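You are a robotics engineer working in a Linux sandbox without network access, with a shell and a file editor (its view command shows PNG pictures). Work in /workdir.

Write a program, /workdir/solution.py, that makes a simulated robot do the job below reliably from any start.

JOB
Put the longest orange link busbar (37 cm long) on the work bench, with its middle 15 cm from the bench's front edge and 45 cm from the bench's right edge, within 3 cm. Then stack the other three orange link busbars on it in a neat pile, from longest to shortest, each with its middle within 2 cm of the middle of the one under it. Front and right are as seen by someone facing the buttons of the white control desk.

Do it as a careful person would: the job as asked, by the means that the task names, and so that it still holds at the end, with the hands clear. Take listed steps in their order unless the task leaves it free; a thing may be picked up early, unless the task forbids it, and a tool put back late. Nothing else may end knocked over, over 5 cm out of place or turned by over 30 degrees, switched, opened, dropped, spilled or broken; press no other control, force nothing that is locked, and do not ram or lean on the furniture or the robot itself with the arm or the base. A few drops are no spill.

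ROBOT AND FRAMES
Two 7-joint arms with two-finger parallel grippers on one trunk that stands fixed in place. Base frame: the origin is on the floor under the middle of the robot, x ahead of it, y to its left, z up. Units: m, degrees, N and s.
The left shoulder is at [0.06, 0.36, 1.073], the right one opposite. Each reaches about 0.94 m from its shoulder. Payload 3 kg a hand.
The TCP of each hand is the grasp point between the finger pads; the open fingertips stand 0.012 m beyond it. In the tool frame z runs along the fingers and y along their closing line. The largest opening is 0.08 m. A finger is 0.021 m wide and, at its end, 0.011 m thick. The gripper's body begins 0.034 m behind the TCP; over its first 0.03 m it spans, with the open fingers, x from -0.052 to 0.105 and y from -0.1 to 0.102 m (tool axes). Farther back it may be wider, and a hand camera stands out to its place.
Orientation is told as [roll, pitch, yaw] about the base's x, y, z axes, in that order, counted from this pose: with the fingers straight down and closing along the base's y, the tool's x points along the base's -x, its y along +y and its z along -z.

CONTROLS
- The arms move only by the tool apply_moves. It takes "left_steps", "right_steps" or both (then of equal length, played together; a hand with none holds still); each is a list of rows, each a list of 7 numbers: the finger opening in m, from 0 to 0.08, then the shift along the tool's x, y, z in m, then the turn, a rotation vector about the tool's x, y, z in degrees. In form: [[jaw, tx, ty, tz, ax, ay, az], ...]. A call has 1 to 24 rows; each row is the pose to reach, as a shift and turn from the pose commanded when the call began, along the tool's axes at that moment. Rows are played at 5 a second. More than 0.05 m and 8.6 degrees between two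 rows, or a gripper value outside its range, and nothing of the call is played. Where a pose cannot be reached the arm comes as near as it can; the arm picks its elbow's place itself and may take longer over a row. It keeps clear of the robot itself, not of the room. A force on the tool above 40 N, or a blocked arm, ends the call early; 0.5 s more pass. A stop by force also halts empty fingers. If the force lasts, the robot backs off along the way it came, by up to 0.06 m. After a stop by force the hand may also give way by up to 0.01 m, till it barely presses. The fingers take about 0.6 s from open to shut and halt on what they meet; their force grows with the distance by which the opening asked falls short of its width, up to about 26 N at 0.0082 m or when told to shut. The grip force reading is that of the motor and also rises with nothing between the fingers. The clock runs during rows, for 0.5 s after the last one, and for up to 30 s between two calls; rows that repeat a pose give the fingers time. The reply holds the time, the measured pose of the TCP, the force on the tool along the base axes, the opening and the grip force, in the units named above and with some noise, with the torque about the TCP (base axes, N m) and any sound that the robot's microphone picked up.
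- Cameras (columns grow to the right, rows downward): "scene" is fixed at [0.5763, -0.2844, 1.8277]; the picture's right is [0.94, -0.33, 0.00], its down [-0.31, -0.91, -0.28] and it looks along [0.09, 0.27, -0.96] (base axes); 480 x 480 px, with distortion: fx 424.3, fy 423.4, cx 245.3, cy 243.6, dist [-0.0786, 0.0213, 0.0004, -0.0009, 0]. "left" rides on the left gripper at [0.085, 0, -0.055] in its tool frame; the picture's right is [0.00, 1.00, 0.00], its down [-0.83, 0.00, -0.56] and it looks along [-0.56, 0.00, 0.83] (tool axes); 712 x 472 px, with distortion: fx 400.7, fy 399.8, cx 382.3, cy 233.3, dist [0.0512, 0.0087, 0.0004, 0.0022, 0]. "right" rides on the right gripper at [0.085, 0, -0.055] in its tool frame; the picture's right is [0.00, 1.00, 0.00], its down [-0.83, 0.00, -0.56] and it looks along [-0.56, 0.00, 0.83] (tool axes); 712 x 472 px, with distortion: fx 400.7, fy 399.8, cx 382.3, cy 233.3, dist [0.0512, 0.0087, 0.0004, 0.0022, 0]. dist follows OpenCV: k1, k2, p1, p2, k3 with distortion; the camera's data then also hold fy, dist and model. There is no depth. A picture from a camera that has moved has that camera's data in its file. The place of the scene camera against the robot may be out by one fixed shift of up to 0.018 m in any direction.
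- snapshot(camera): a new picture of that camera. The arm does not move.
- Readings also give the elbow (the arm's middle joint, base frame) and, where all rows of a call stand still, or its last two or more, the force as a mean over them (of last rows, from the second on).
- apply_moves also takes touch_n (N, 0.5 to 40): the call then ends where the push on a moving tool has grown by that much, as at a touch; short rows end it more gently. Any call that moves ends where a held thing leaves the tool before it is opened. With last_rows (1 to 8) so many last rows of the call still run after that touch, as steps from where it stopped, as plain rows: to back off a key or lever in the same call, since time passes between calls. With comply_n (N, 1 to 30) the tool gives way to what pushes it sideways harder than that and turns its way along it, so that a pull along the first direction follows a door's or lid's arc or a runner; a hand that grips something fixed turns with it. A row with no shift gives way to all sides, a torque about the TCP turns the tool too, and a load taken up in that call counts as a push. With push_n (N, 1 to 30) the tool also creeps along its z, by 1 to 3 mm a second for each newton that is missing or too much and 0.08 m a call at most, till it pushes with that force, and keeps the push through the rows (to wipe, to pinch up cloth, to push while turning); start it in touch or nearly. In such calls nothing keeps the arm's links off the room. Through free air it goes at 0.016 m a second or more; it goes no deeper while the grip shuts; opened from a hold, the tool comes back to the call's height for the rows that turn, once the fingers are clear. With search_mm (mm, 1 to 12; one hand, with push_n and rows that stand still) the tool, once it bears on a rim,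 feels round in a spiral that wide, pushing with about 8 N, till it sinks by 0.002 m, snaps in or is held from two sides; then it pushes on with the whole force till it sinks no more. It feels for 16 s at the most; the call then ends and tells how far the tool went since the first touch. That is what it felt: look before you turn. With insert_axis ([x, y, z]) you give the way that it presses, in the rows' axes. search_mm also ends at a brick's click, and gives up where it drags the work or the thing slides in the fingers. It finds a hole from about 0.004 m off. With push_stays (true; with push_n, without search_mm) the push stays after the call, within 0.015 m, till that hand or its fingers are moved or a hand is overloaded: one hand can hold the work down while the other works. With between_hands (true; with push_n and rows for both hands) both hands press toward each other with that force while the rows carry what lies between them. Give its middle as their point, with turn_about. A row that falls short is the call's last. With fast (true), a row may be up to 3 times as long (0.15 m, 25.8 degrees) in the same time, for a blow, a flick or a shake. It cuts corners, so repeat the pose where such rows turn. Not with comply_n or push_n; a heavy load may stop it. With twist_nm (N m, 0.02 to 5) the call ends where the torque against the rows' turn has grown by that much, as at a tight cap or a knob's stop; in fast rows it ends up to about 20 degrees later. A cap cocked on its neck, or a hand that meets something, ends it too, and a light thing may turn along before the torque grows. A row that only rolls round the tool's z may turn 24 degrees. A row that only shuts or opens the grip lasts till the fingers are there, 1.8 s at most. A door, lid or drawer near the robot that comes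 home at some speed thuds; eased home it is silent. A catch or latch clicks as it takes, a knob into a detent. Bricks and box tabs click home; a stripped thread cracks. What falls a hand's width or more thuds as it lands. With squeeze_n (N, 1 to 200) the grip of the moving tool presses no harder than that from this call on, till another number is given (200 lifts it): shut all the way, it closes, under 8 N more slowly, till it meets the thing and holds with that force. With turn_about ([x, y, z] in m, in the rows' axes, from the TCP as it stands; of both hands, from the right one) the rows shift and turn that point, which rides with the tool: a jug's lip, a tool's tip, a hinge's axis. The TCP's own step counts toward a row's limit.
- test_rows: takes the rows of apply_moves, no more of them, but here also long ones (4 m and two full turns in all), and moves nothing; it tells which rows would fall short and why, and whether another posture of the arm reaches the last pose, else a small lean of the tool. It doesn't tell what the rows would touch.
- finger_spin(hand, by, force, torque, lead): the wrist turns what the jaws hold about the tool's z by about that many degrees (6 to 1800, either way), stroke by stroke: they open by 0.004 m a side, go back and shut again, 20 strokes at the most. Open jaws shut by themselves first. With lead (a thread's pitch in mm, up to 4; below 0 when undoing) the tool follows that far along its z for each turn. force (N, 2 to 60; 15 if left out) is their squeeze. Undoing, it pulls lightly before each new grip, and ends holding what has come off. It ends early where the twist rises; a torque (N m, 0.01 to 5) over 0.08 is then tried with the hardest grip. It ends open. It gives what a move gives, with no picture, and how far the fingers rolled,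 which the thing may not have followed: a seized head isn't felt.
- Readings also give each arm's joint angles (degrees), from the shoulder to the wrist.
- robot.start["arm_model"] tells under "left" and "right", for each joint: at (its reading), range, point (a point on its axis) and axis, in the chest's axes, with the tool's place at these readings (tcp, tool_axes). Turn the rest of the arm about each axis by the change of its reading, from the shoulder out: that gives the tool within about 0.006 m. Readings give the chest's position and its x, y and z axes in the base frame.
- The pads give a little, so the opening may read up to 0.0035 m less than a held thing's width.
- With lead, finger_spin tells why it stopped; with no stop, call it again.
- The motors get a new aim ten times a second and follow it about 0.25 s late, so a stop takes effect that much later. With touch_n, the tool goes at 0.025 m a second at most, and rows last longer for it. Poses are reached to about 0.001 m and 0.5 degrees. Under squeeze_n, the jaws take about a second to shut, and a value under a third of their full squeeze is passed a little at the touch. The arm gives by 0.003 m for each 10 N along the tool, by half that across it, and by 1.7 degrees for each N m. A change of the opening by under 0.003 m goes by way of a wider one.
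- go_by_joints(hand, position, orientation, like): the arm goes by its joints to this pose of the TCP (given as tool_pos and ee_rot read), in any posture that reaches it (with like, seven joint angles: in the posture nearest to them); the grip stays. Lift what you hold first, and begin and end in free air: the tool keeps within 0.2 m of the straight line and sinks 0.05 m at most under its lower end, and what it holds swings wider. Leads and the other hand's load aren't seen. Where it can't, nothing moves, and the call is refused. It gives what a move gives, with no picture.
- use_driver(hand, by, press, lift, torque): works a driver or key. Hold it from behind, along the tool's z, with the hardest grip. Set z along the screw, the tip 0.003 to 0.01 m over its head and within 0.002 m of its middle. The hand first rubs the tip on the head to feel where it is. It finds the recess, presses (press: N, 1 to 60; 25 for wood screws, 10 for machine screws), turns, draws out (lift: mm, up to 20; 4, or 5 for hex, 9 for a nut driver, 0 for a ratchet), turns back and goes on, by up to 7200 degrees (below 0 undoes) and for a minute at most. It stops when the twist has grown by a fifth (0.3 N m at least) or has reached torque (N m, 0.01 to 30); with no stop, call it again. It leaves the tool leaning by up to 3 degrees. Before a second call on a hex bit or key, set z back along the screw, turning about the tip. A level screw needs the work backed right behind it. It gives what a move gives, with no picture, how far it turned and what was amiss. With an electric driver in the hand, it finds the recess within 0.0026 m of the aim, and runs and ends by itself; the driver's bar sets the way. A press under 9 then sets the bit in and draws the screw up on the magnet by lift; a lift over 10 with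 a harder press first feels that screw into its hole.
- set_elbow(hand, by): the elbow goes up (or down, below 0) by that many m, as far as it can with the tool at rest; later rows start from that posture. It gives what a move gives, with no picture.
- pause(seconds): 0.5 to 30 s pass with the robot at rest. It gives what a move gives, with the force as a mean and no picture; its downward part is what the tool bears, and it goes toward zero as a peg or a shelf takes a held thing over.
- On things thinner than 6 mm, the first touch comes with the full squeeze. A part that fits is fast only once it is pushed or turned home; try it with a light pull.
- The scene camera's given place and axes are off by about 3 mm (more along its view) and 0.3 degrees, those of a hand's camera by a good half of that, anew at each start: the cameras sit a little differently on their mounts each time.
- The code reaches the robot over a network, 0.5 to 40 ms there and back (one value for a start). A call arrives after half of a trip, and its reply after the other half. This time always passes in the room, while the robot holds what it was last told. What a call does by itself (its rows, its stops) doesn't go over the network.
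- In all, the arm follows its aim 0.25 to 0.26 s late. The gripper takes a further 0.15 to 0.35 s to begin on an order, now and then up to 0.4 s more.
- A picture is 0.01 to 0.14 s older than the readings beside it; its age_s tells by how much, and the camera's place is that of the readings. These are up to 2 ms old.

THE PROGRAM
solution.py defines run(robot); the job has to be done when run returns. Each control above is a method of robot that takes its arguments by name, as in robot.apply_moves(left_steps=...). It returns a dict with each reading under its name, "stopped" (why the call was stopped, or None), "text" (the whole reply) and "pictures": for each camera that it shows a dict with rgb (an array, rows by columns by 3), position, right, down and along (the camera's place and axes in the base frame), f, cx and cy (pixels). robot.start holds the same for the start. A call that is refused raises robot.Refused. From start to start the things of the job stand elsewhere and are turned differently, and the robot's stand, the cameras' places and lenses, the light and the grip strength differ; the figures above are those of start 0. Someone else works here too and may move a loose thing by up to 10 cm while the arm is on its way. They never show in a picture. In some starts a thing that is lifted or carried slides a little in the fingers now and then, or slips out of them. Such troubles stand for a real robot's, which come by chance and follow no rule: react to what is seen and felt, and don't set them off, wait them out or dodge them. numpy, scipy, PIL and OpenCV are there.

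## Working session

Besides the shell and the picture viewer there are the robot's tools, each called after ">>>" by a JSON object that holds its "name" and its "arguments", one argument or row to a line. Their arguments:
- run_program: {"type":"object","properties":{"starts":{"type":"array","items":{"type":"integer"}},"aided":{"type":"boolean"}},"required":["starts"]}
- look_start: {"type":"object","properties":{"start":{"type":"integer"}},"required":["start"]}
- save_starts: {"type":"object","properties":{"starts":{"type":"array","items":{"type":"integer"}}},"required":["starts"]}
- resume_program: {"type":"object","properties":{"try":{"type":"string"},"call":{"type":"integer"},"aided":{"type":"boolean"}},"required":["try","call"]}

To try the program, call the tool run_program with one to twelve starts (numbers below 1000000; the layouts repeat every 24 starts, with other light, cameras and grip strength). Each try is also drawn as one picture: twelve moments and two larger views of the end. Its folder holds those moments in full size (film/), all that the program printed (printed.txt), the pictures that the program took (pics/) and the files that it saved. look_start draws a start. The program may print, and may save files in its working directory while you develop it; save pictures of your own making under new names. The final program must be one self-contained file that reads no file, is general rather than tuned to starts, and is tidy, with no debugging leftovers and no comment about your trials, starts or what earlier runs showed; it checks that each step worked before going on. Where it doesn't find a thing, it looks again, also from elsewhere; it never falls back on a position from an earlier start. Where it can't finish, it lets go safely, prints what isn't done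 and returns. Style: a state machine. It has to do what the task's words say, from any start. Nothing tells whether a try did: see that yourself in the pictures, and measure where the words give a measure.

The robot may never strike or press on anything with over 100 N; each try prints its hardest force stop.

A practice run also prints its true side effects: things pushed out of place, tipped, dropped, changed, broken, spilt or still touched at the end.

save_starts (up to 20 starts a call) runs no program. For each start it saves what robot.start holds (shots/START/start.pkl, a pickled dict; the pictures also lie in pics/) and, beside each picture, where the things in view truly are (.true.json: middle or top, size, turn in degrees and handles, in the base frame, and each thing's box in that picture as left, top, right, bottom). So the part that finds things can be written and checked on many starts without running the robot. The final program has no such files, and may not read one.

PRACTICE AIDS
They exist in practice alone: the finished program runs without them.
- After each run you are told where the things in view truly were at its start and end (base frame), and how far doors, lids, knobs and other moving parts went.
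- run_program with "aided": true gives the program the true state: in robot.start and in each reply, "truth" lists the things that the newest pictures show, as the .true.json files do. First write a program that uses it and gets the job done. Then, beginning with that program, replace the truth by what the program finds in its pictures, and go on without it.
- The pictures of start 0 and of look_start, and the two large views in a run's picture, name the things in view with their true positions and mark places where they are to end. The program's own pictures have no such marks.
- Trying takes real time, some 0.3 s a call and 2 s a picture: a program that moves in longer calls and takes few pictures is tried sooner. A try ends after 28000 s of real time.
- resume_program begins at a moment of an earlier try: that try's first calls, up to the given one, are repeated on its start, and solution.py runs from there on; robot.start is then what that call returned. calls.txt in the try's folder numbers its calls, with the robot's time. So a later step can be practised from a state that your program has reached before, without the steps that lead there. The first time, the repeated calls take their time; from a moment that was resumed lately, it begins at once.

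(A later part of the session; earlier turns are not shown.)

View /workdir/dev/m.png

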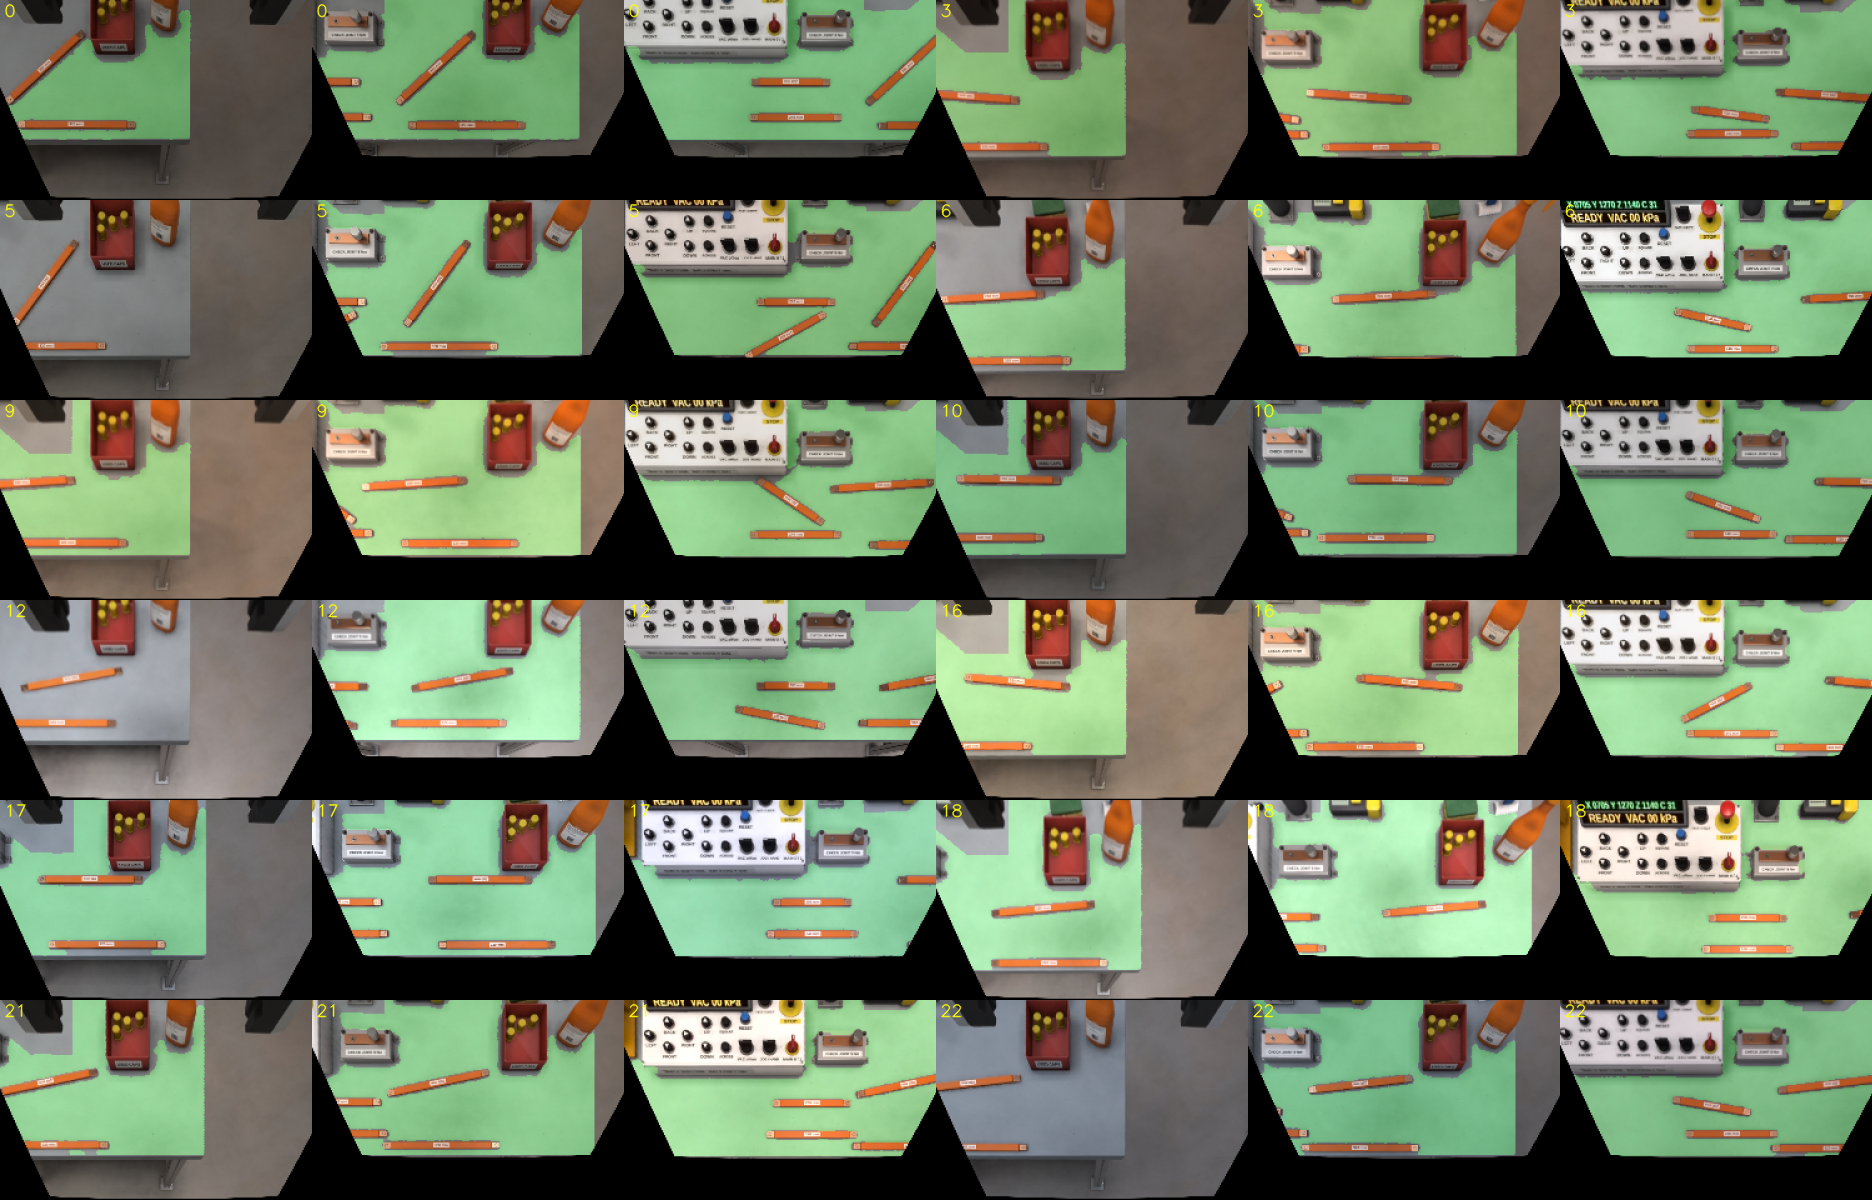

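```bash
cd /workdir && cat src/a_see.py
```

```text
"""Piles four link busbars, longest first, at a measured spot of the work bench.

A state machine looks at the bench with the hand cameras, plans one move of one
bar, does it under the eye of the camera and the force sensor, and looks again.
Lengths are in m and angles in radians, in the robot's base frame.
"""
from dataclasses import dataclass, replace
from enum import Enum, auto

import cv2
import numpy as np
from scipy import ndimage
from scipy.spatial.transform import Rotation

# The job.
FROM_FRONT, FROM_RIGHT = 0.15, 0.45

# How far a bar may lie from a place and still count as there: along it, across it and in degrees.
GOAL_TOLERANCE = (0.012, 0.012, 15)
PILE_TOLERANCE = (0.008, 0.004, 2.5)
SURVEY_TOLERANCE = (0.018, 0.016, 4)

# A link busbar: an orange sleeve with a label in its middle and two bare ends.
BAR_LENGTHS = (0.368, 0.328, 0.288, 0.248)
BAR_WIDTH, BAR_HEIGHT, BARE_END = 0.022, 0.008, 0.024
LABEL_LENGTH, LABEL_WIDTH = 0.050, 0.014

# The robot. Its tools always point straight down; a yaw is that of the hand camera's line of sight.
HANDS = ("right", "left")
SIDE = {"right": -1, "left": 1}
SHOULDER = {hand: np.array([0.06, 0.36 * SIDE[hand]]) for hand in HANDS}
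REACH, FARTHEST = 0.785, 1.05
FINGERTIP, FINGER_WIDTH, FINGER_THICKNESS = 0.012, 0.021, 0.012
FULL_OPENING = 0.08

# The map of the bench's surroundings: its cell and its extent.
CELL = 0.004
MAP_X, MAP_Y = np.arange(0.2, 1.3, CELL), np.arange(-1.2, 1.0, CELL)


# ---------------------------------------------------------------- geometry

def heading(yaw):
    return np.stack([np.cos(yaw), np.sin(yaw)], axis=-1)


def across(yaw):
    return heading(yaw + np.pi / 2)


def half_turn(angle):
    """The angle folded into +-90 degrees: a bar looks the same from both ends."""
    return (angle + np.pi / 2) % np.pi - np.pi / 2


def at_height(xy, z):
    return np.concatenate([xy, np.full(np.shape(xy)[:-1] + (1,), z)], axis=-1)


def ticks(half, step):
    """Evenly spaced values round 0 that reach at least to +-half."""
    count = int(np.ceil(half / step - 1e-9))
    return np.arange(-count, count + 1) * step


def map_points():
    return np.stack(np.meshgrid(MAP_X, MAP_Y, indexing="ij"), axis=-1)


@dataclass(frozen=True)
class Bar:
    """Where a bar lies; its level is the number of bars under it."""
    length: float
    middle: np.ndarray
    yaw: float
    level: int = 0

    def points(self):
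        count = int(self.length / 0.006)
        return self.middle + np.linspace(-0.5, 0.5, count)[:, None] * self.length * heading(self.yaw)

    def gap(self, points):
        """The distance of points from the bar's outline, below 0 inside it."""
        along = np.abs((points - self.middle) @ heading(self.yaw)) - self.length / 2
        aside = np.abs((points - self.middle) @ across(self.yaw)) - BAR_WIDTH / 2
        outside = np.hypot(np.maximum(along, 0), np.maximum(aside, 0))
        return outside + np.minimum(np.maximum(along, aside), 0)

    def lies_like(self, other, along, aside, degrees):
        shift = self.middle - other.middle
        return (abs(shift @ heading(other.yaw)) <= along and abs(shift @ across(other.yaw)) <= aside
                and abs(half_turn(self.yaw - other.yaw)) <= np.radians(degrees))


# ------------------------------------------------------------------ seeing

class View:
    """A hand camera's picture, to be sampled at points of the room."""

    def __init__(self, picture, tcp, tool_axes, opening):
        self.picture = picture
        self.usable = self._beside_fingers(tcp, tool_axes, opening)
        rgb = cv2.GaussianBlur(picture["rgb"].astype(np.float32), (0, 0), 0.7) + 1
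        grey = rgb[self.usable & (np.ptp(rgb, axis=2) < 0.35 * rgb.max(axis=2))][::7]
        self.rgb = rgb / np.median(grey / grey.mean(axis=1, keepdims=True), axis=0)
        self.layers = np.dstack([self._orange(), self.usable]).astype(np.float32)

    def _beside_fingers(self, tcp, tool_axes, opening):
        usable = np.ones(self.picture["rgb"].shape[:2], np.uint8)
        for side in (-1, 1):
            corners = np.array([[x, side * (opening / 2 + y), z] for x in (-0.014, 0.014)
                                for y, z in ((-0.002, 0.015), (0.017, 0.015), (-0.002, -0.03), (0.034, -0.03))])
            pixels = np.stack(self.pixels(tcp + corners @ tool_axes.T), axis=-1)
            cv2.fillConvexPoly(usable, cv2.convexHull(pixels.astype(np.int32)), 0)
        return usable.astype(bool)

    def _orange(self):
        """For each pixel, from 0 to 1: how surely it has a sleeve's strong orange and not that of copper."""
        red, green, blue = np.moveaxis(self.rgb, 2, 0)
        hue = (green - blue) / np.maximum(red - blue, 1)
        strength = np.where((hue > 0.24) & (hue < 0.58) & (red > 35), (red - blue) / red, 0)
        strong = strength[self.usable & (strength > 0.6)]
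        full = np.median(strong) if strong.size > 200 else 0.77
        near_sleeve = np.clip(0.5 + (cv2.dilate(strength, np.ones((3, 3))) / full - 0.82) / 0.16, 0, 1)
        return np.minimum(near_sleeve, np.clip(2 * strength / full - 0.6, 0, 1)) * self.usable

    def pixels(self, points):
        picture = self.picture
        rays = points - picture["position"]
        depth = np.maximum(rays @ picture["along"], 1e-3)
        x, y = rays @ picture["right"] / depth, rays @ picture["down"] / depth
        x, y = np.clip(x, -4, 4), np.clip(y, -4, 4)
        k1, k2, p1, p2, k3 = picture["dist"]
        r2 = x * x + y * y
        gain = 1 + r2 * (k1 + r2 * (k2 + r2 * k3))
        column = picture["cx"] + picture["f"] * (x * gain + 2 * p1 * x * y + p2 * (r2 + 2 * x * x))
        row = picture["cy"] + picture["fy"] * (y * gain + p1 * (r2 + 2 * y * y) + 2 * p2 * x * y)
        return column.astype(np.float32), row.astype(np.float32)

    def sample(self, layer, xy, z):
        """A layer's values at a 2-D array of places at one height; 0 outside the picture."""
        return cv2.remap(np.asarray(layer, np.float32), *self.pixels(at_height(xy, z)), cv2.INTER_LINEAR)

    def shows(self, xy, z):
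        return self.sample(self.usable, xy[None], z)[0] > 0.9


@dataclass
class Sighting:
    """A bar as one view shows it, and how many of its label's edges and of its ends were in view."""
    bar: Bar
    score: float
    label_edges: int
    ends: int

    @property
    def centred(self):
        """Whether enough was seen to tell where the bar's middle is."""
        return self.label_edges + self.ends > 0

    @property
    def measured(self):
        """Whether enough was seen to tell the bar's length."""
        return self.ends == 2 or (self.ends == 1 and self.label_edges == 2)


def best_match(view, guess, z, kinds, along, aside, turns, step):
    """The best place near the guess for one of the kinds of bar, each a length and whether its label is up.

    Orange counts for a place where the sleeve would be, and against it on the label, on the bare
    ends and beside the bar. Gives the score, the bar, its kind and the share of orange in these zones.
    """
    s, t = ticks(along, step), ticks(aside, step)
    rim_s, rim_t = int(max(BAR_LENGTHS) / 2 / step) + 1, int(BAR_WIDTH / step)
    strip_s, strip_t = ticks(s[-1] + rim_s * step, step), ticks(t[-1] + rim_t * step, step)

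    def box(sums, length, width):
        rows, columns = int(width / 2 / step), int(length / 2 / step)
        band = sums[rim_t + rows + 1:][:len(t)] - sums[rim_t - rows:][:len(t)]
        return band[:, rim_s + columns + 1:][:, :len(s)] - band[:, rim_s - columns:][:, :len(s)]

    matches = []
    for yaw in guess.yaw + turns:
        places = guess.middle + strip_s[None, :, None] * heading(yaw) + strip_t[:, None, None] * across(yaw)
        sums = cv2.integral(view.sample(view.layers, places, z))
        for length, labelled in kinds:
            whole = box(sums, length - 2 * BARE_END, BAR_WIDTH)
            label = box(sums, LABEL_LENGTH, LABEL_WIDTH) * labelled
            bare = box(sums, length, BAR_WIDTH) - whole
            beside = box(sums, length - 2 * BARE_END, BAR_WIDTH + 0.01) - whole
            sleeve = whole - label
            scores = sleeve @ [2, -1] + label @ [-3, 1] - 0.3 * bare[..., 0] - beside[..., 0]
            row, column = np.unravel_index(scores.argmax(), scores.shape)
            middle = guess.middle + s[column] * heading(yaw) + t[row] * across(yaw)
            shares = [zone[row, column, 0] / (zone[row, column, 1] + 5) for zone in (sleeve, label, bare, beside)]
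            matches.append((scores[row, column] * step ** 2, replace(guess, length=length, middle=middle, yaw=yaw),
                            (length, labelled), shares))
    return max(matches, key=lambda match: match[0])


def locate(view, guess, z, along=0.03, aside=0.02, degrees=9, lengths=None):
    """Looks near the guess for a bar whose top is at height z."""
    kinds = [(length, labelled) for length in lengths or [guess.length] for labelled in (True, False)]
    _, bar, kind, _ = best_match(view, guess, z, kinds, along, aside, np.radians(ticks(degrees, 1.5)), 0.002)
    score, bar, (_, labelled), (sleeve, label, bare, beside) = best_match(
        view, bar, z, [kind], 0.005, 0.003, np.radians(ticks(1.5, 0.3)), 0.002 / 3)
    if score < 0.025 * BAR_WIDTH or sleeve < 0.76 or label > 0.5 or bare > 0.7 or beside > (0.65 if labelled else 0.3):
        return None

    def edges_in_view(distance):
        probes = (distance + np.array([[-0.006], [0.006]])) * heading(bar.yaw)
        return sum(bool(view.shows(bar.middle + side * probes, z).all()) for side in (-1, 1))

    return Sighting(bar, score, edges_in_view(LABEL_LENGTH / 2) * labelled, edges_in_view(bar.length / 2 - BARE_END))


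def find_bars(view, z):
    """All bars that the view shows well enough to tell their length, with their tops at height z."""
    places = map_points()
    orange = view.sample(view.layers[..., 0], places, z)
    dx, dy = np.gradient(cv2.GaussianBlur(orange, (0, 0), 1))
    xx, yy, xy = (cv2.GaussianBlur(product, (0, 0), 4) for product in (dx * dx, dy * dy, dx * dy))
    stripe = np.hypot(xx - yy, 2 * xy) * (orange > 0.5) * (places[..., 0] < FARTHEST)
    found = []
    for _ in range(14):
        peak = np.unravel_index(stripe.argmax(), stripe.shape)
        if stripe[peak] < 0.012:
            break
        piece = Bar(0.08, places[peak], np.arctan2(2 * xy[peak], xx[peak] - yy[peak]) / 2 + np.pi / 2)
        stripe[piece.gap(places) < 0.006] = 0
        seen = locate(view, piece, z, along=0.16, lengths=BAR_LENGTHS)
        if seen:
            stripe[seen.bar.gap(places) < 0.004] = 0
            if seen.measured and seen.bar.middle[0] < FARTHEST:
                found.append(seen)
    return found


def height_of_bars(pairs, heights):
    """Of these heights, the one at which the orange in both views of each pair coincides, or None."""
    places = map_points()
    shares = []
    for z in heights:
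        both = either = 0.0
        for pair in pairs:
            a, b = (view.sample(view.layers, places, z) for view in pair)
            both += np.minimum(a[..., 0], b[..., 0]).sum()
            either += (np.maximum(a[..., 0], b[..., 0]) * a[..., 1] * b[..., 1]).sum()
        shares.append(both / (either + 100))
    shares = ndimage.gaussian_filter1d(shares, 1.0)
    return float(heights[shares.argmax()]) if shares.max() > 0.3 else None


def bare_bench(view, z, bars):
    """The map's cells where the view shows the bare bench top: the even surface that the bars lie on."""
    shade = np.log(cv2.GaussianBlur(view.rgb, (0, 0), 1.3) + 8)
    slope = np.hypot(cv2.Sobel(shade, -1, 1, 0, scale=1 / 8), cv2.Sobel(shade, -1, 0, 1, scale=1 / 8)).max(axis=2)
    even = view.usable & (slope < max(0.009, 3.5 * np.median(slope)))
    seeds = np.concatenate([bar.points() + aside * across(bar.yaw) for bar in bars for aside in (-0.05, -0.035, 0.035, 0.05)])
    seeds = seeds[view.sample(even, seeds[None], z)[0] > 0.99]
    if len(seeds) < 10:
        return np.zeros((len(MAP_X), len(MAP_Y)), bool)
    columns, rows = (np.rint(axis).astype(int) for axis in view.pixels(at_height(seeds, z)))
    tint = cv2.GaussianBlur(shade - shade.mean(axis=2, keepdims=True), (0, 0), 2)
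    even &= np.linalg.norm(tint - np.median(tint[rows, columns], axis=0), axis=2) < 0.06
    disc = cv2.getStructuringElement(cv2.MORPH_ELLIPSE, (7, 7))
    parts, _ = ndimage.label(cv2.erode(even.astype(np.uint8), disc))
    hits = np.bincount(parts[rows, columns], minlength=parts.max() + 1)
    hits[0] = 0
    bare = cv2.dilate(((parts == hits.argmax()) & (parts > 0)).astype(np.uint8), disc, iterations=2).astype(bool)
    holes, _ = ndimage.label(~bare)
    bare |= np.bincount(holes.ravel())[holes] < 120
    return view.sample(bare & view.usable, map_points(), z) > 0.5


def straight_edge(bare, seen, axis):
    """The line (a point and its direction) along which the bench begins on that axis of the map, or None."""
    places = map_points()
    if axis == 1:
        bare, seen, places = bare.T, seen.T, places.swapaxes(0, 1)
    lanes = np.flatnonzero(bare.any(axis=0))
    first = bare[:, lanes].argmax(axis=0)
    in_view = seen[np.maximum(first - 5, 0), lanes]
    points = places[first, lanes][in_view]
    if len(points) < 40:
        return None
    best = None
    for yaw in np.pi / 2 * (1 - axis) + np.radians(ticks(15, 0.5)):
        distances = points @ across(yaw)
        near = np.abs(distances[:, None] - distances[None, :]) < 0.005
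        on_line = near[near.sum(axis=1).argmax()]
        if best is None or on_line.sum() > best.sum():
            best = on_line
    if best.sum() < max(40, 0.5 * len(points)):
        return None
    middle = points[best].mean(axis=0)
    direction = np.linalg.svd(points[best] - middle, full_matrices=False)[2][0]
    return middle, direction * np.sign(direction[1 - axis])


def bench_edges(views, z, bars):
    """The bench's front and right edge, or None. Stretches that a bar lies along are left out."""
    places = map_points()
    bare = np.any([bare_bench(view, z, bars) for view in views], axis=0)
    seen = np.any([view.sample(view.usable, places, z) > 0.9 for view in views], axis=0)
    seen &= np.min([bar.gap(places) for bar in bars], axis=0) > 0.012
    front, right = straight_edge(bare, seen, 0), straight_edge(bare, seen, 1)
    return (front, right) if front and right and abs(front[1] @ right[1]) < 0.05 else None
```

```bash
cd /workdir && cat src/b_plan.py
```

```text
# ------------------------------------------------------ what is known of the bench

class Bench:
    """The bench top: its height, its front and right edge, the room on it and the bars.

    The bars are kept by length, in the order in which they came to lie, so of two
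    that overlap the later one is on top.
    """

    TRIM = 0.005  # the bare top ends this far inside the bench's edges

    def __init__(self, z, front, right):
        self.z = z
        self.felt = False  # whether a touch has confirmed z
        self.leftward = front[1]
        self.inward = np.array([self.leftward[1], -self.leftward[0]])
        self.corner = ((front[0] @ self.inward - self.TRIM) * self.inward
                       + (right[0] @ self.leftward - self.TRIM) * self.leftward)
        self.goal = Bar(BAR_LENGTHS[0], self.place(FROM_FRONT, FROM_RIGHT),
                        np.arctan2(self.leftward[1], self.leftward[0]))
        self.bars = {}
        self.taken = self.inside(map_points()) > 0
        self.room_map = None

    def place(self, from_front, from_right):
        return self.corner + np.multiply.outer(from_front, self.inward) + np.multiply.outer(from_right, self.leftward)

    def inside(self, points):
        return np.minimum((points - self.corner) @ self.inward, (points - self.corner) @ self.leftward)

    def underside(self, bar):
        return self.z + bar.level * BAR_HEIGHT

    def top(self, bar):
        return self.underside(bar) + BAR_HEIGHT

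    def room(self, points):
        """The distance of points from the nearest thing on the bench that is no bar, below 0 inside it."""
        cells = np.moveaxis((points - [MAP_X[0], MAP_Y[0]]) / CELL, -1, 0)
        return ndimage.map_coordinates(self.room_map, cells, order=1, mode="nearest")

    def others(self, bar):
        return [other for other in self.bars.values() if other.length != bar.length]

    def settled(self, bar):
        """The bar with the level at which it rests if it was laid there last."""
        below = [other.level for other in self.others(bar) if other.gap(bar.middle) < 0.001]
        return replace(bar, level=1 + max(below, default=-1))

    def record(self, bar):
        """Notes that a bar has come to lie somewhere new."""
        self.bars.pop(bar.length, None)
        self.bars[bar.length] = self.settled(bar)

    def topmost(self, bar):
        """The bar that has to be lifted first to free this one: itself if nothing lies on it."""
        order = list(self.bars)
        for length in order[order.index(bar.length) + 1:]:
            if bar.gap(self.bars[length].points()).min() < BAR_WIDTH / 2 - 0.008:
                return self.topmost(self.bars[length])
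        return bar

    def piled(self):
        """How many bars, from the longest on, lie where the job wants them."""
        for count, length in enumerate(BAR_LENGTHS):
            bar = self.bars.get(length)
            tolerance = PILE_TOLERANCE if count else GOAL_TOLERANCE
            if bar is None or bar.level != count or not bar.lies_like(self.target(count), *tolerance):
                return count
        return len(BAR_LENGTHS)

    def target(self, count):
        """Where the next bar belongs when so many are piled."""
        below = self.bars[BAR_LENGTHS[count - 1]] if count else self.goal
        return replace(below, length=BAR_LENGTHS[count], level=count)

    def update_bars(self, views, sightings, last_handled):
        """Keeps the bars that are still in place or covered, notes those seen elsewhere and forgets the rest."""
        known, self.bars = self.bars, {}
        moved = []
        for bar in best_of(sightings):
            if bar.length not in known or not bar.lies_like(known[bar.length], *SURVEY_TOLERANCE):
                moved.append(bar)
        visible = {seen.bar.length for seen in sightings} - {bar.length for bar in moved}
        for bar in known.values():
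            for view in views if bar.level else ():
                seen = locate(view, bar, self.top(bar), lengths=BAR_LENGTHS)
                if seen and seen.measured and seen.bar.length == bar.length and seen.bar.lies_like(bar, *SURVEY_TOLERANCE):
                    visible.add(bar.length)
        moved = [bar for bar in moved if bar.length not in visible]
        covers = moved + [known[length] for length in visible]
        for bar in known.values():
            covered = any(other.length < bar.length and bar.gap(other.points()).min() < 0.012 for other in covers)
            if bar.length in visible or (covered and all(other.length != bar.length for other in moved)):
                self.bars[bar.length] = bar
        for bar in sorted(moved, key=lambda bar: (bar.length == last_handled, -bar.length)):
            self.record(bar)

    def update_room(self, views):
        """Maps as taken whatever the views show that is neither bare bench nor a bar."""
        places = map_points()
        bars = list(self.bars.values())
        for_views = [(bare_bench(view, self.z, bars), view.sample(view.usable, places, self.z) > 0.9) for view in views]
        bare = np.any([cells for cells, _ in for_views], axis=0)
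        seen = np.any([in_view for cells, in_view in for_views if cells.any()] or [bare], axis=0)
        rim = np.min([bar.gap(places) - bar.level * BAR_HEIGHT for bar in bars], axis=0)
        unclear = np.where(seen, ~bare, self.taken) & (self.inside(places) > 0.02)
        solid = ndimage.binary_opening(unclear & (rim > 0.024), iterations=2)
        self.taken = ndimage.binary_dilation(solid, iterations=5, mask=unclear & (rim > 0))
        self.room_map = CELL * (ndimage.distance_transform_edt(~self.taken) - ndimage.distance_transform_edt(self.taken))


def best_of(sightings):
    """One bar for each length and for each place: that of the clearest sighting."""
    bars = []
    for seen in sorted(sightings, key=lambda seen: -seen.score):
        if not any(bar.length == seen.bar.length or bar.lies_like(seen.bar, 0.03, 0.011, 4) for bar in bars):
            bars.append(seen.bar)
    return bars


# ---------------------------------------------------------------- planning

def rectangle(along, aside):
    spans = [np.linspace(low, high, int((high - low) / 0.012) + 2) for low, high in (along, aside)]
    return np.stack(np.meshgrid(*spans), axis=-1).reshape(-1, 2)


def spread(shape, middles, yaws):
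    """The points of a shape for each of several places and yaws."""
    yaws = np.broadcast_to(yaws, len(middles))
    return middles[:, None] + shape[:, :1] * heading(yaws)[:, None] + shape[:, 1:] * across(yaws)[:, None]


def facing(hand, bar):
    """The bar with its yaw told so that this hand's wrist can take it."""
    return replace(bar, yaw=bar.yaw % np.pi - (np.pi if hand == "left" else 0))


# The gripper's body and its camera, from above.
HAND_SHAPE = np.concatenate([rectangle((-0.036, 0.036), (-0.102, 0.102)), rectangle((-0.105, 0.052), (-0.03, 0.03))])


@dataclass(frozen=True)
class Grip:
    """How a hand takes a bar: this far from its middle, along its yaw, and opened this wide."""
    hand: str
    offset: float = 0.0
    opening: float = 0.04

    def tcp(self, bar):
        return bar.middle + self.offset * heading(bar.yaw)

    def fingers(self):
        one = rectangle((-FINGER_WIDTH / 2, FINGER_WIDTH / 2), (BAR_WIDTH / 2, self.opening / 2 + FINGER_THICKNESS))
        return np.concatenate([one, one * [1, -1]]) + [self.offset, 0]

    def reaches(self, middles, yaws):
        return np.linalg.norm(middles + self.offset * heading(yaws) - SHOULDER[self.hand], axis=-1) < REACH


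@dataclass
class Move:
    """One bar taken from where it lies along a route of places to its end, with its underside at a height."""
    bar: Bar
    grip: Grip
    route: list
    end: Bar
    height: float


class Planner:
    """Chooses the next move. One hand lays the whole pile, so that its camera's errors cancel."""

    CENTRED = 0.02      # a grip this near the middle carries a bar level
    HAND_ROOM = 0.014   # between the gripper's body and other things
    BAR_ROOM = 0.026    # between two bars, for a finger
    BESIDE = 0.06       # from here the carrying hand's camera sees the pile

    def __init__(self, bench, failed_grips):
        self.bench = bench
        self.failed_grips = failed_grips
        self.stacker = min(HANDS, key=lambda hand: np.linalg.norm(bench.goal.middle - SHOULDER[hand]))
        self.count = bench.piled()
        self.target = bench.target(self.count)

    def next_move(self):
        bench = self.bench
        wanted = bench.bars[self.target.length]
        in_the_way = [bar for bar in bench.others(wanted) if bar.length not in BAR_LENGTHS[:self.count]
                      and self.target.gap(bar.points()).min() < BAR_WIDTH / 2 + self.BAR_ROOM]
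        if bench.topmost(wanted) is not wanted:
            return self.set_aside(bench.topmost(wanted))
        if in_the_way:
            return next(filter(None, (self.set_aside(bench.topmost(bar)) for bar in in_the_way)), None)
        move = self.stack(wanted) or self.set_aside(wanted)
        neighbours = [bar for bar in bench.others(wanted) if bar.length not in BAR_LENGTHS[:self.count]
                      and wanted.gap(bar.points()).min() < 0.05]
        return move or next(filter(None, (self.set_aside(bench.topmost(bar)) for bar in neighbours)), None)

    def fits(self, grip, bar, middles):
        """For each of these middles of the bar: whether the grip is in reach and touches nothing else."""
        fits = grip.reaches(middles, bar.yaw)
        fits &= self.bench.room(spread(HAND_SHAPE + [grip.offset, 0], middles, bar.yaw)).min(axis=1) > self.HAND_ROOM
        fingers = spread(grip.fingers(), middles, bar.yaw)
        for other in self.bench.others(bar):
            if other.level >= bar.level:
                fits &= other.gap(fingers).min(axis=1) > 0.004 * (1 + other.level - bar.level)
        return fits

    def grips(self, bar, hand):
        """The hand's grips that fit the bar, the one nearest to its middle first."""
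        bar = facing(hand, bar)
        offsets = sorted(ticks(bar.length / 2 - 0.025, 0.01), key=abs)
        for grip in (Grip(hand, offset, opening) for offset in offsets for opening in (0.04, 0.032)):
            failed = sum(np.linalg.norm(grip.tcp(bar) - spot) < 0.012 for spot in self.failed_grips)
            if failed < 2 and self.fits(grip, bar, bar.middle[None])[0]:
                yield grip

    def stack(self, bar):
        """The move that lays the bar on the pile, if one can."""
        start, end = facing(self.stacker, bar), facing(self.stacker, self.target)
        grip = next(self.grips(bar, self.stacker), None)
        if grip is None or abs(grip.offset) > self.CENTRED + 1e-6:
            return None
        stops = [replace(end, middle=end.middle + side * self.BESIDE * across(end.yaw)) for side in (-1, 1)]
        for stop in sorted(stops, key=lambda stop: np.linalg.norm(stop.middle - start.middle)) if self.count else [end]:
            route = self.route(grip, start, stop)
            if route and self.passable(grip, [stop, end]):
                return Move(start, grip, route, end, self.carrying_height(grip, [start, *route, end]))
        return None

    def set_aside(self, bar):
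        """The shortest move to a free spot, best one from which the bar can be laid on the pile."""
        bench = self.bench
        from_front, from_right = np.meshgrid(np.arange(0.05, 0.36, 0.01), np.arange(0.15, 1.1, 0.02))
        spots = bench.place(from_front.ravel(), from_right.ravel())
        options = []
        for yaw in (bench.goal.yaw, bar.yaw):
            laid = replace(bar, yaw=yaw, level=0)
            middles = spots[self.free(laid, spots) & (np.linalg.norm(spots - bar.middle, axis=1) > 0.025)]
            ready = {hand: self.fits(Grip(hand), facing(hand, laid), middles)
                     & (np.linalg.norm(middles - SHOULDER[hand], axis=1) < REACH - 0.025) for hand in HANDS}
            costs = (np.linalg.norm(middles - bar.middle, axis=1) + 0.5 * np.linalg.norm(middles - bench.goal.middle, axis=1)
                     + 0.2 * abs(half_turn(yaw - bench.goal.yaw)) + 3 * np.maximum(0.07 - bench.inside(middles), 0)
                     + np.where(ready[self.stacker], 0, 1))
            for hand in HANDS:
                grip = next(self.grips(bar, hand), None)
                if grip:
                    end = facing(hand, laid)
                    usable = (ready["left"] | ready["right"]) & self.fits(grip, end, middles)
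                    options += [(costs[i] + 3 * abs(grip.offset), grip, replace(end, middle=middles[i]))
                                for i in np.flatnonzero(usable)]
        for _, grip, end in sorted(options, key=lambda option: option[0])[:300:5]:
            start = facing(grip.hand, bar)
            route = self.route(grip, start, end)
            if route:
                return Move(start, grip, route, end, self.carrying_height(grip, [start, *route]))
        return None

    def free(self, bar, middles):
        """For each of these middles: whether the bar would lie well on the bench, clear of all else."""
        line = spread(rectangle((-bar.length / 2, bar.length / 2), (0, 0)), middles, bar.yaw)
        free = (self.bench.inside(line).min(axis=1) > 0.03) & (self.bench.room(line).min(axis=1) > 0.03)
        for other in self.bench.others(bar):
            free &= other.gap(line).min(axis=1) > BAR_WIDTH / 2 + self.BAR_ROOM + 0.005
        return free & (self.bench.goal.gap(line).min(axis=1) > BAR_WIDTH / 2 + self.BAR_ROOM + 0.018)

    def route(self, grip, start, end):
        """The places to pass: straight to the end, or else by way of one nearby."""
        shifts = sorted(rectangle((-0.12, 0.06), (-0.12, 0.12))[::3], key=np.linalg.norm)
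        for route in [[end]] + [[replace(start, middle=start.middle + shift), end] for shift in shifts]:
            if self.passable(grip, [start, *route]):
                return route
        return None

    def passable(self, grip, places):
        middles, yaws = sweep(places)
        if not grip.reaches(middles, yaws).all() or self.bench.inside(middles).min() < 0:
            return False
        half = places[0].length / 2
        for shape, wanted in ((rectangle((-half, half), (-BAR_WIDTH / 2, BAR_WIDTH / 2)), 0.01),
                              (HAND_SHAPE + [grip.offset, 0], self.HAND_ROOM)):
            room = self.bench.room(spread(shape, middles, yaws)).min(axis=1)
            if room.min() < min(wanted, room[0]) - 0.002:
                return False
        return True

    def carrying_height(self, grip, places):
        """As low as clears the bars on the way, so that a bar that slips does not fall far."""
        bar = places[0]
        swept = spread(np.concatenate([rectangle((-bar.length / 2, bar.length / 2), (0, 0)), grip.fingers()]), *sweep(places))
        tops = [self.bench.top(other) for other in self.bench.others(bar) if other.gap(swept).min() < 0.025]
        return max(tops + [self.bench.underside(bar)]) + 0.016


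def sweep(places):
    """Middles and yaws, closely spaced, on the straight ways between the places."""
    poses = []
    for start, end in zip(places, places[1:]):
        count = int(np.linalg.norm(end.middle - start.middle) / 0.015 + abs(end.yaw - start.yaw) / 0.08) + 2
        poses.append(np.linspace([*start.middle, start.yaw], [*end.middle, end.yaw], count))
    poses = np.concatenate(poses)
    return poses[:, :2], poses[:, 2]
```

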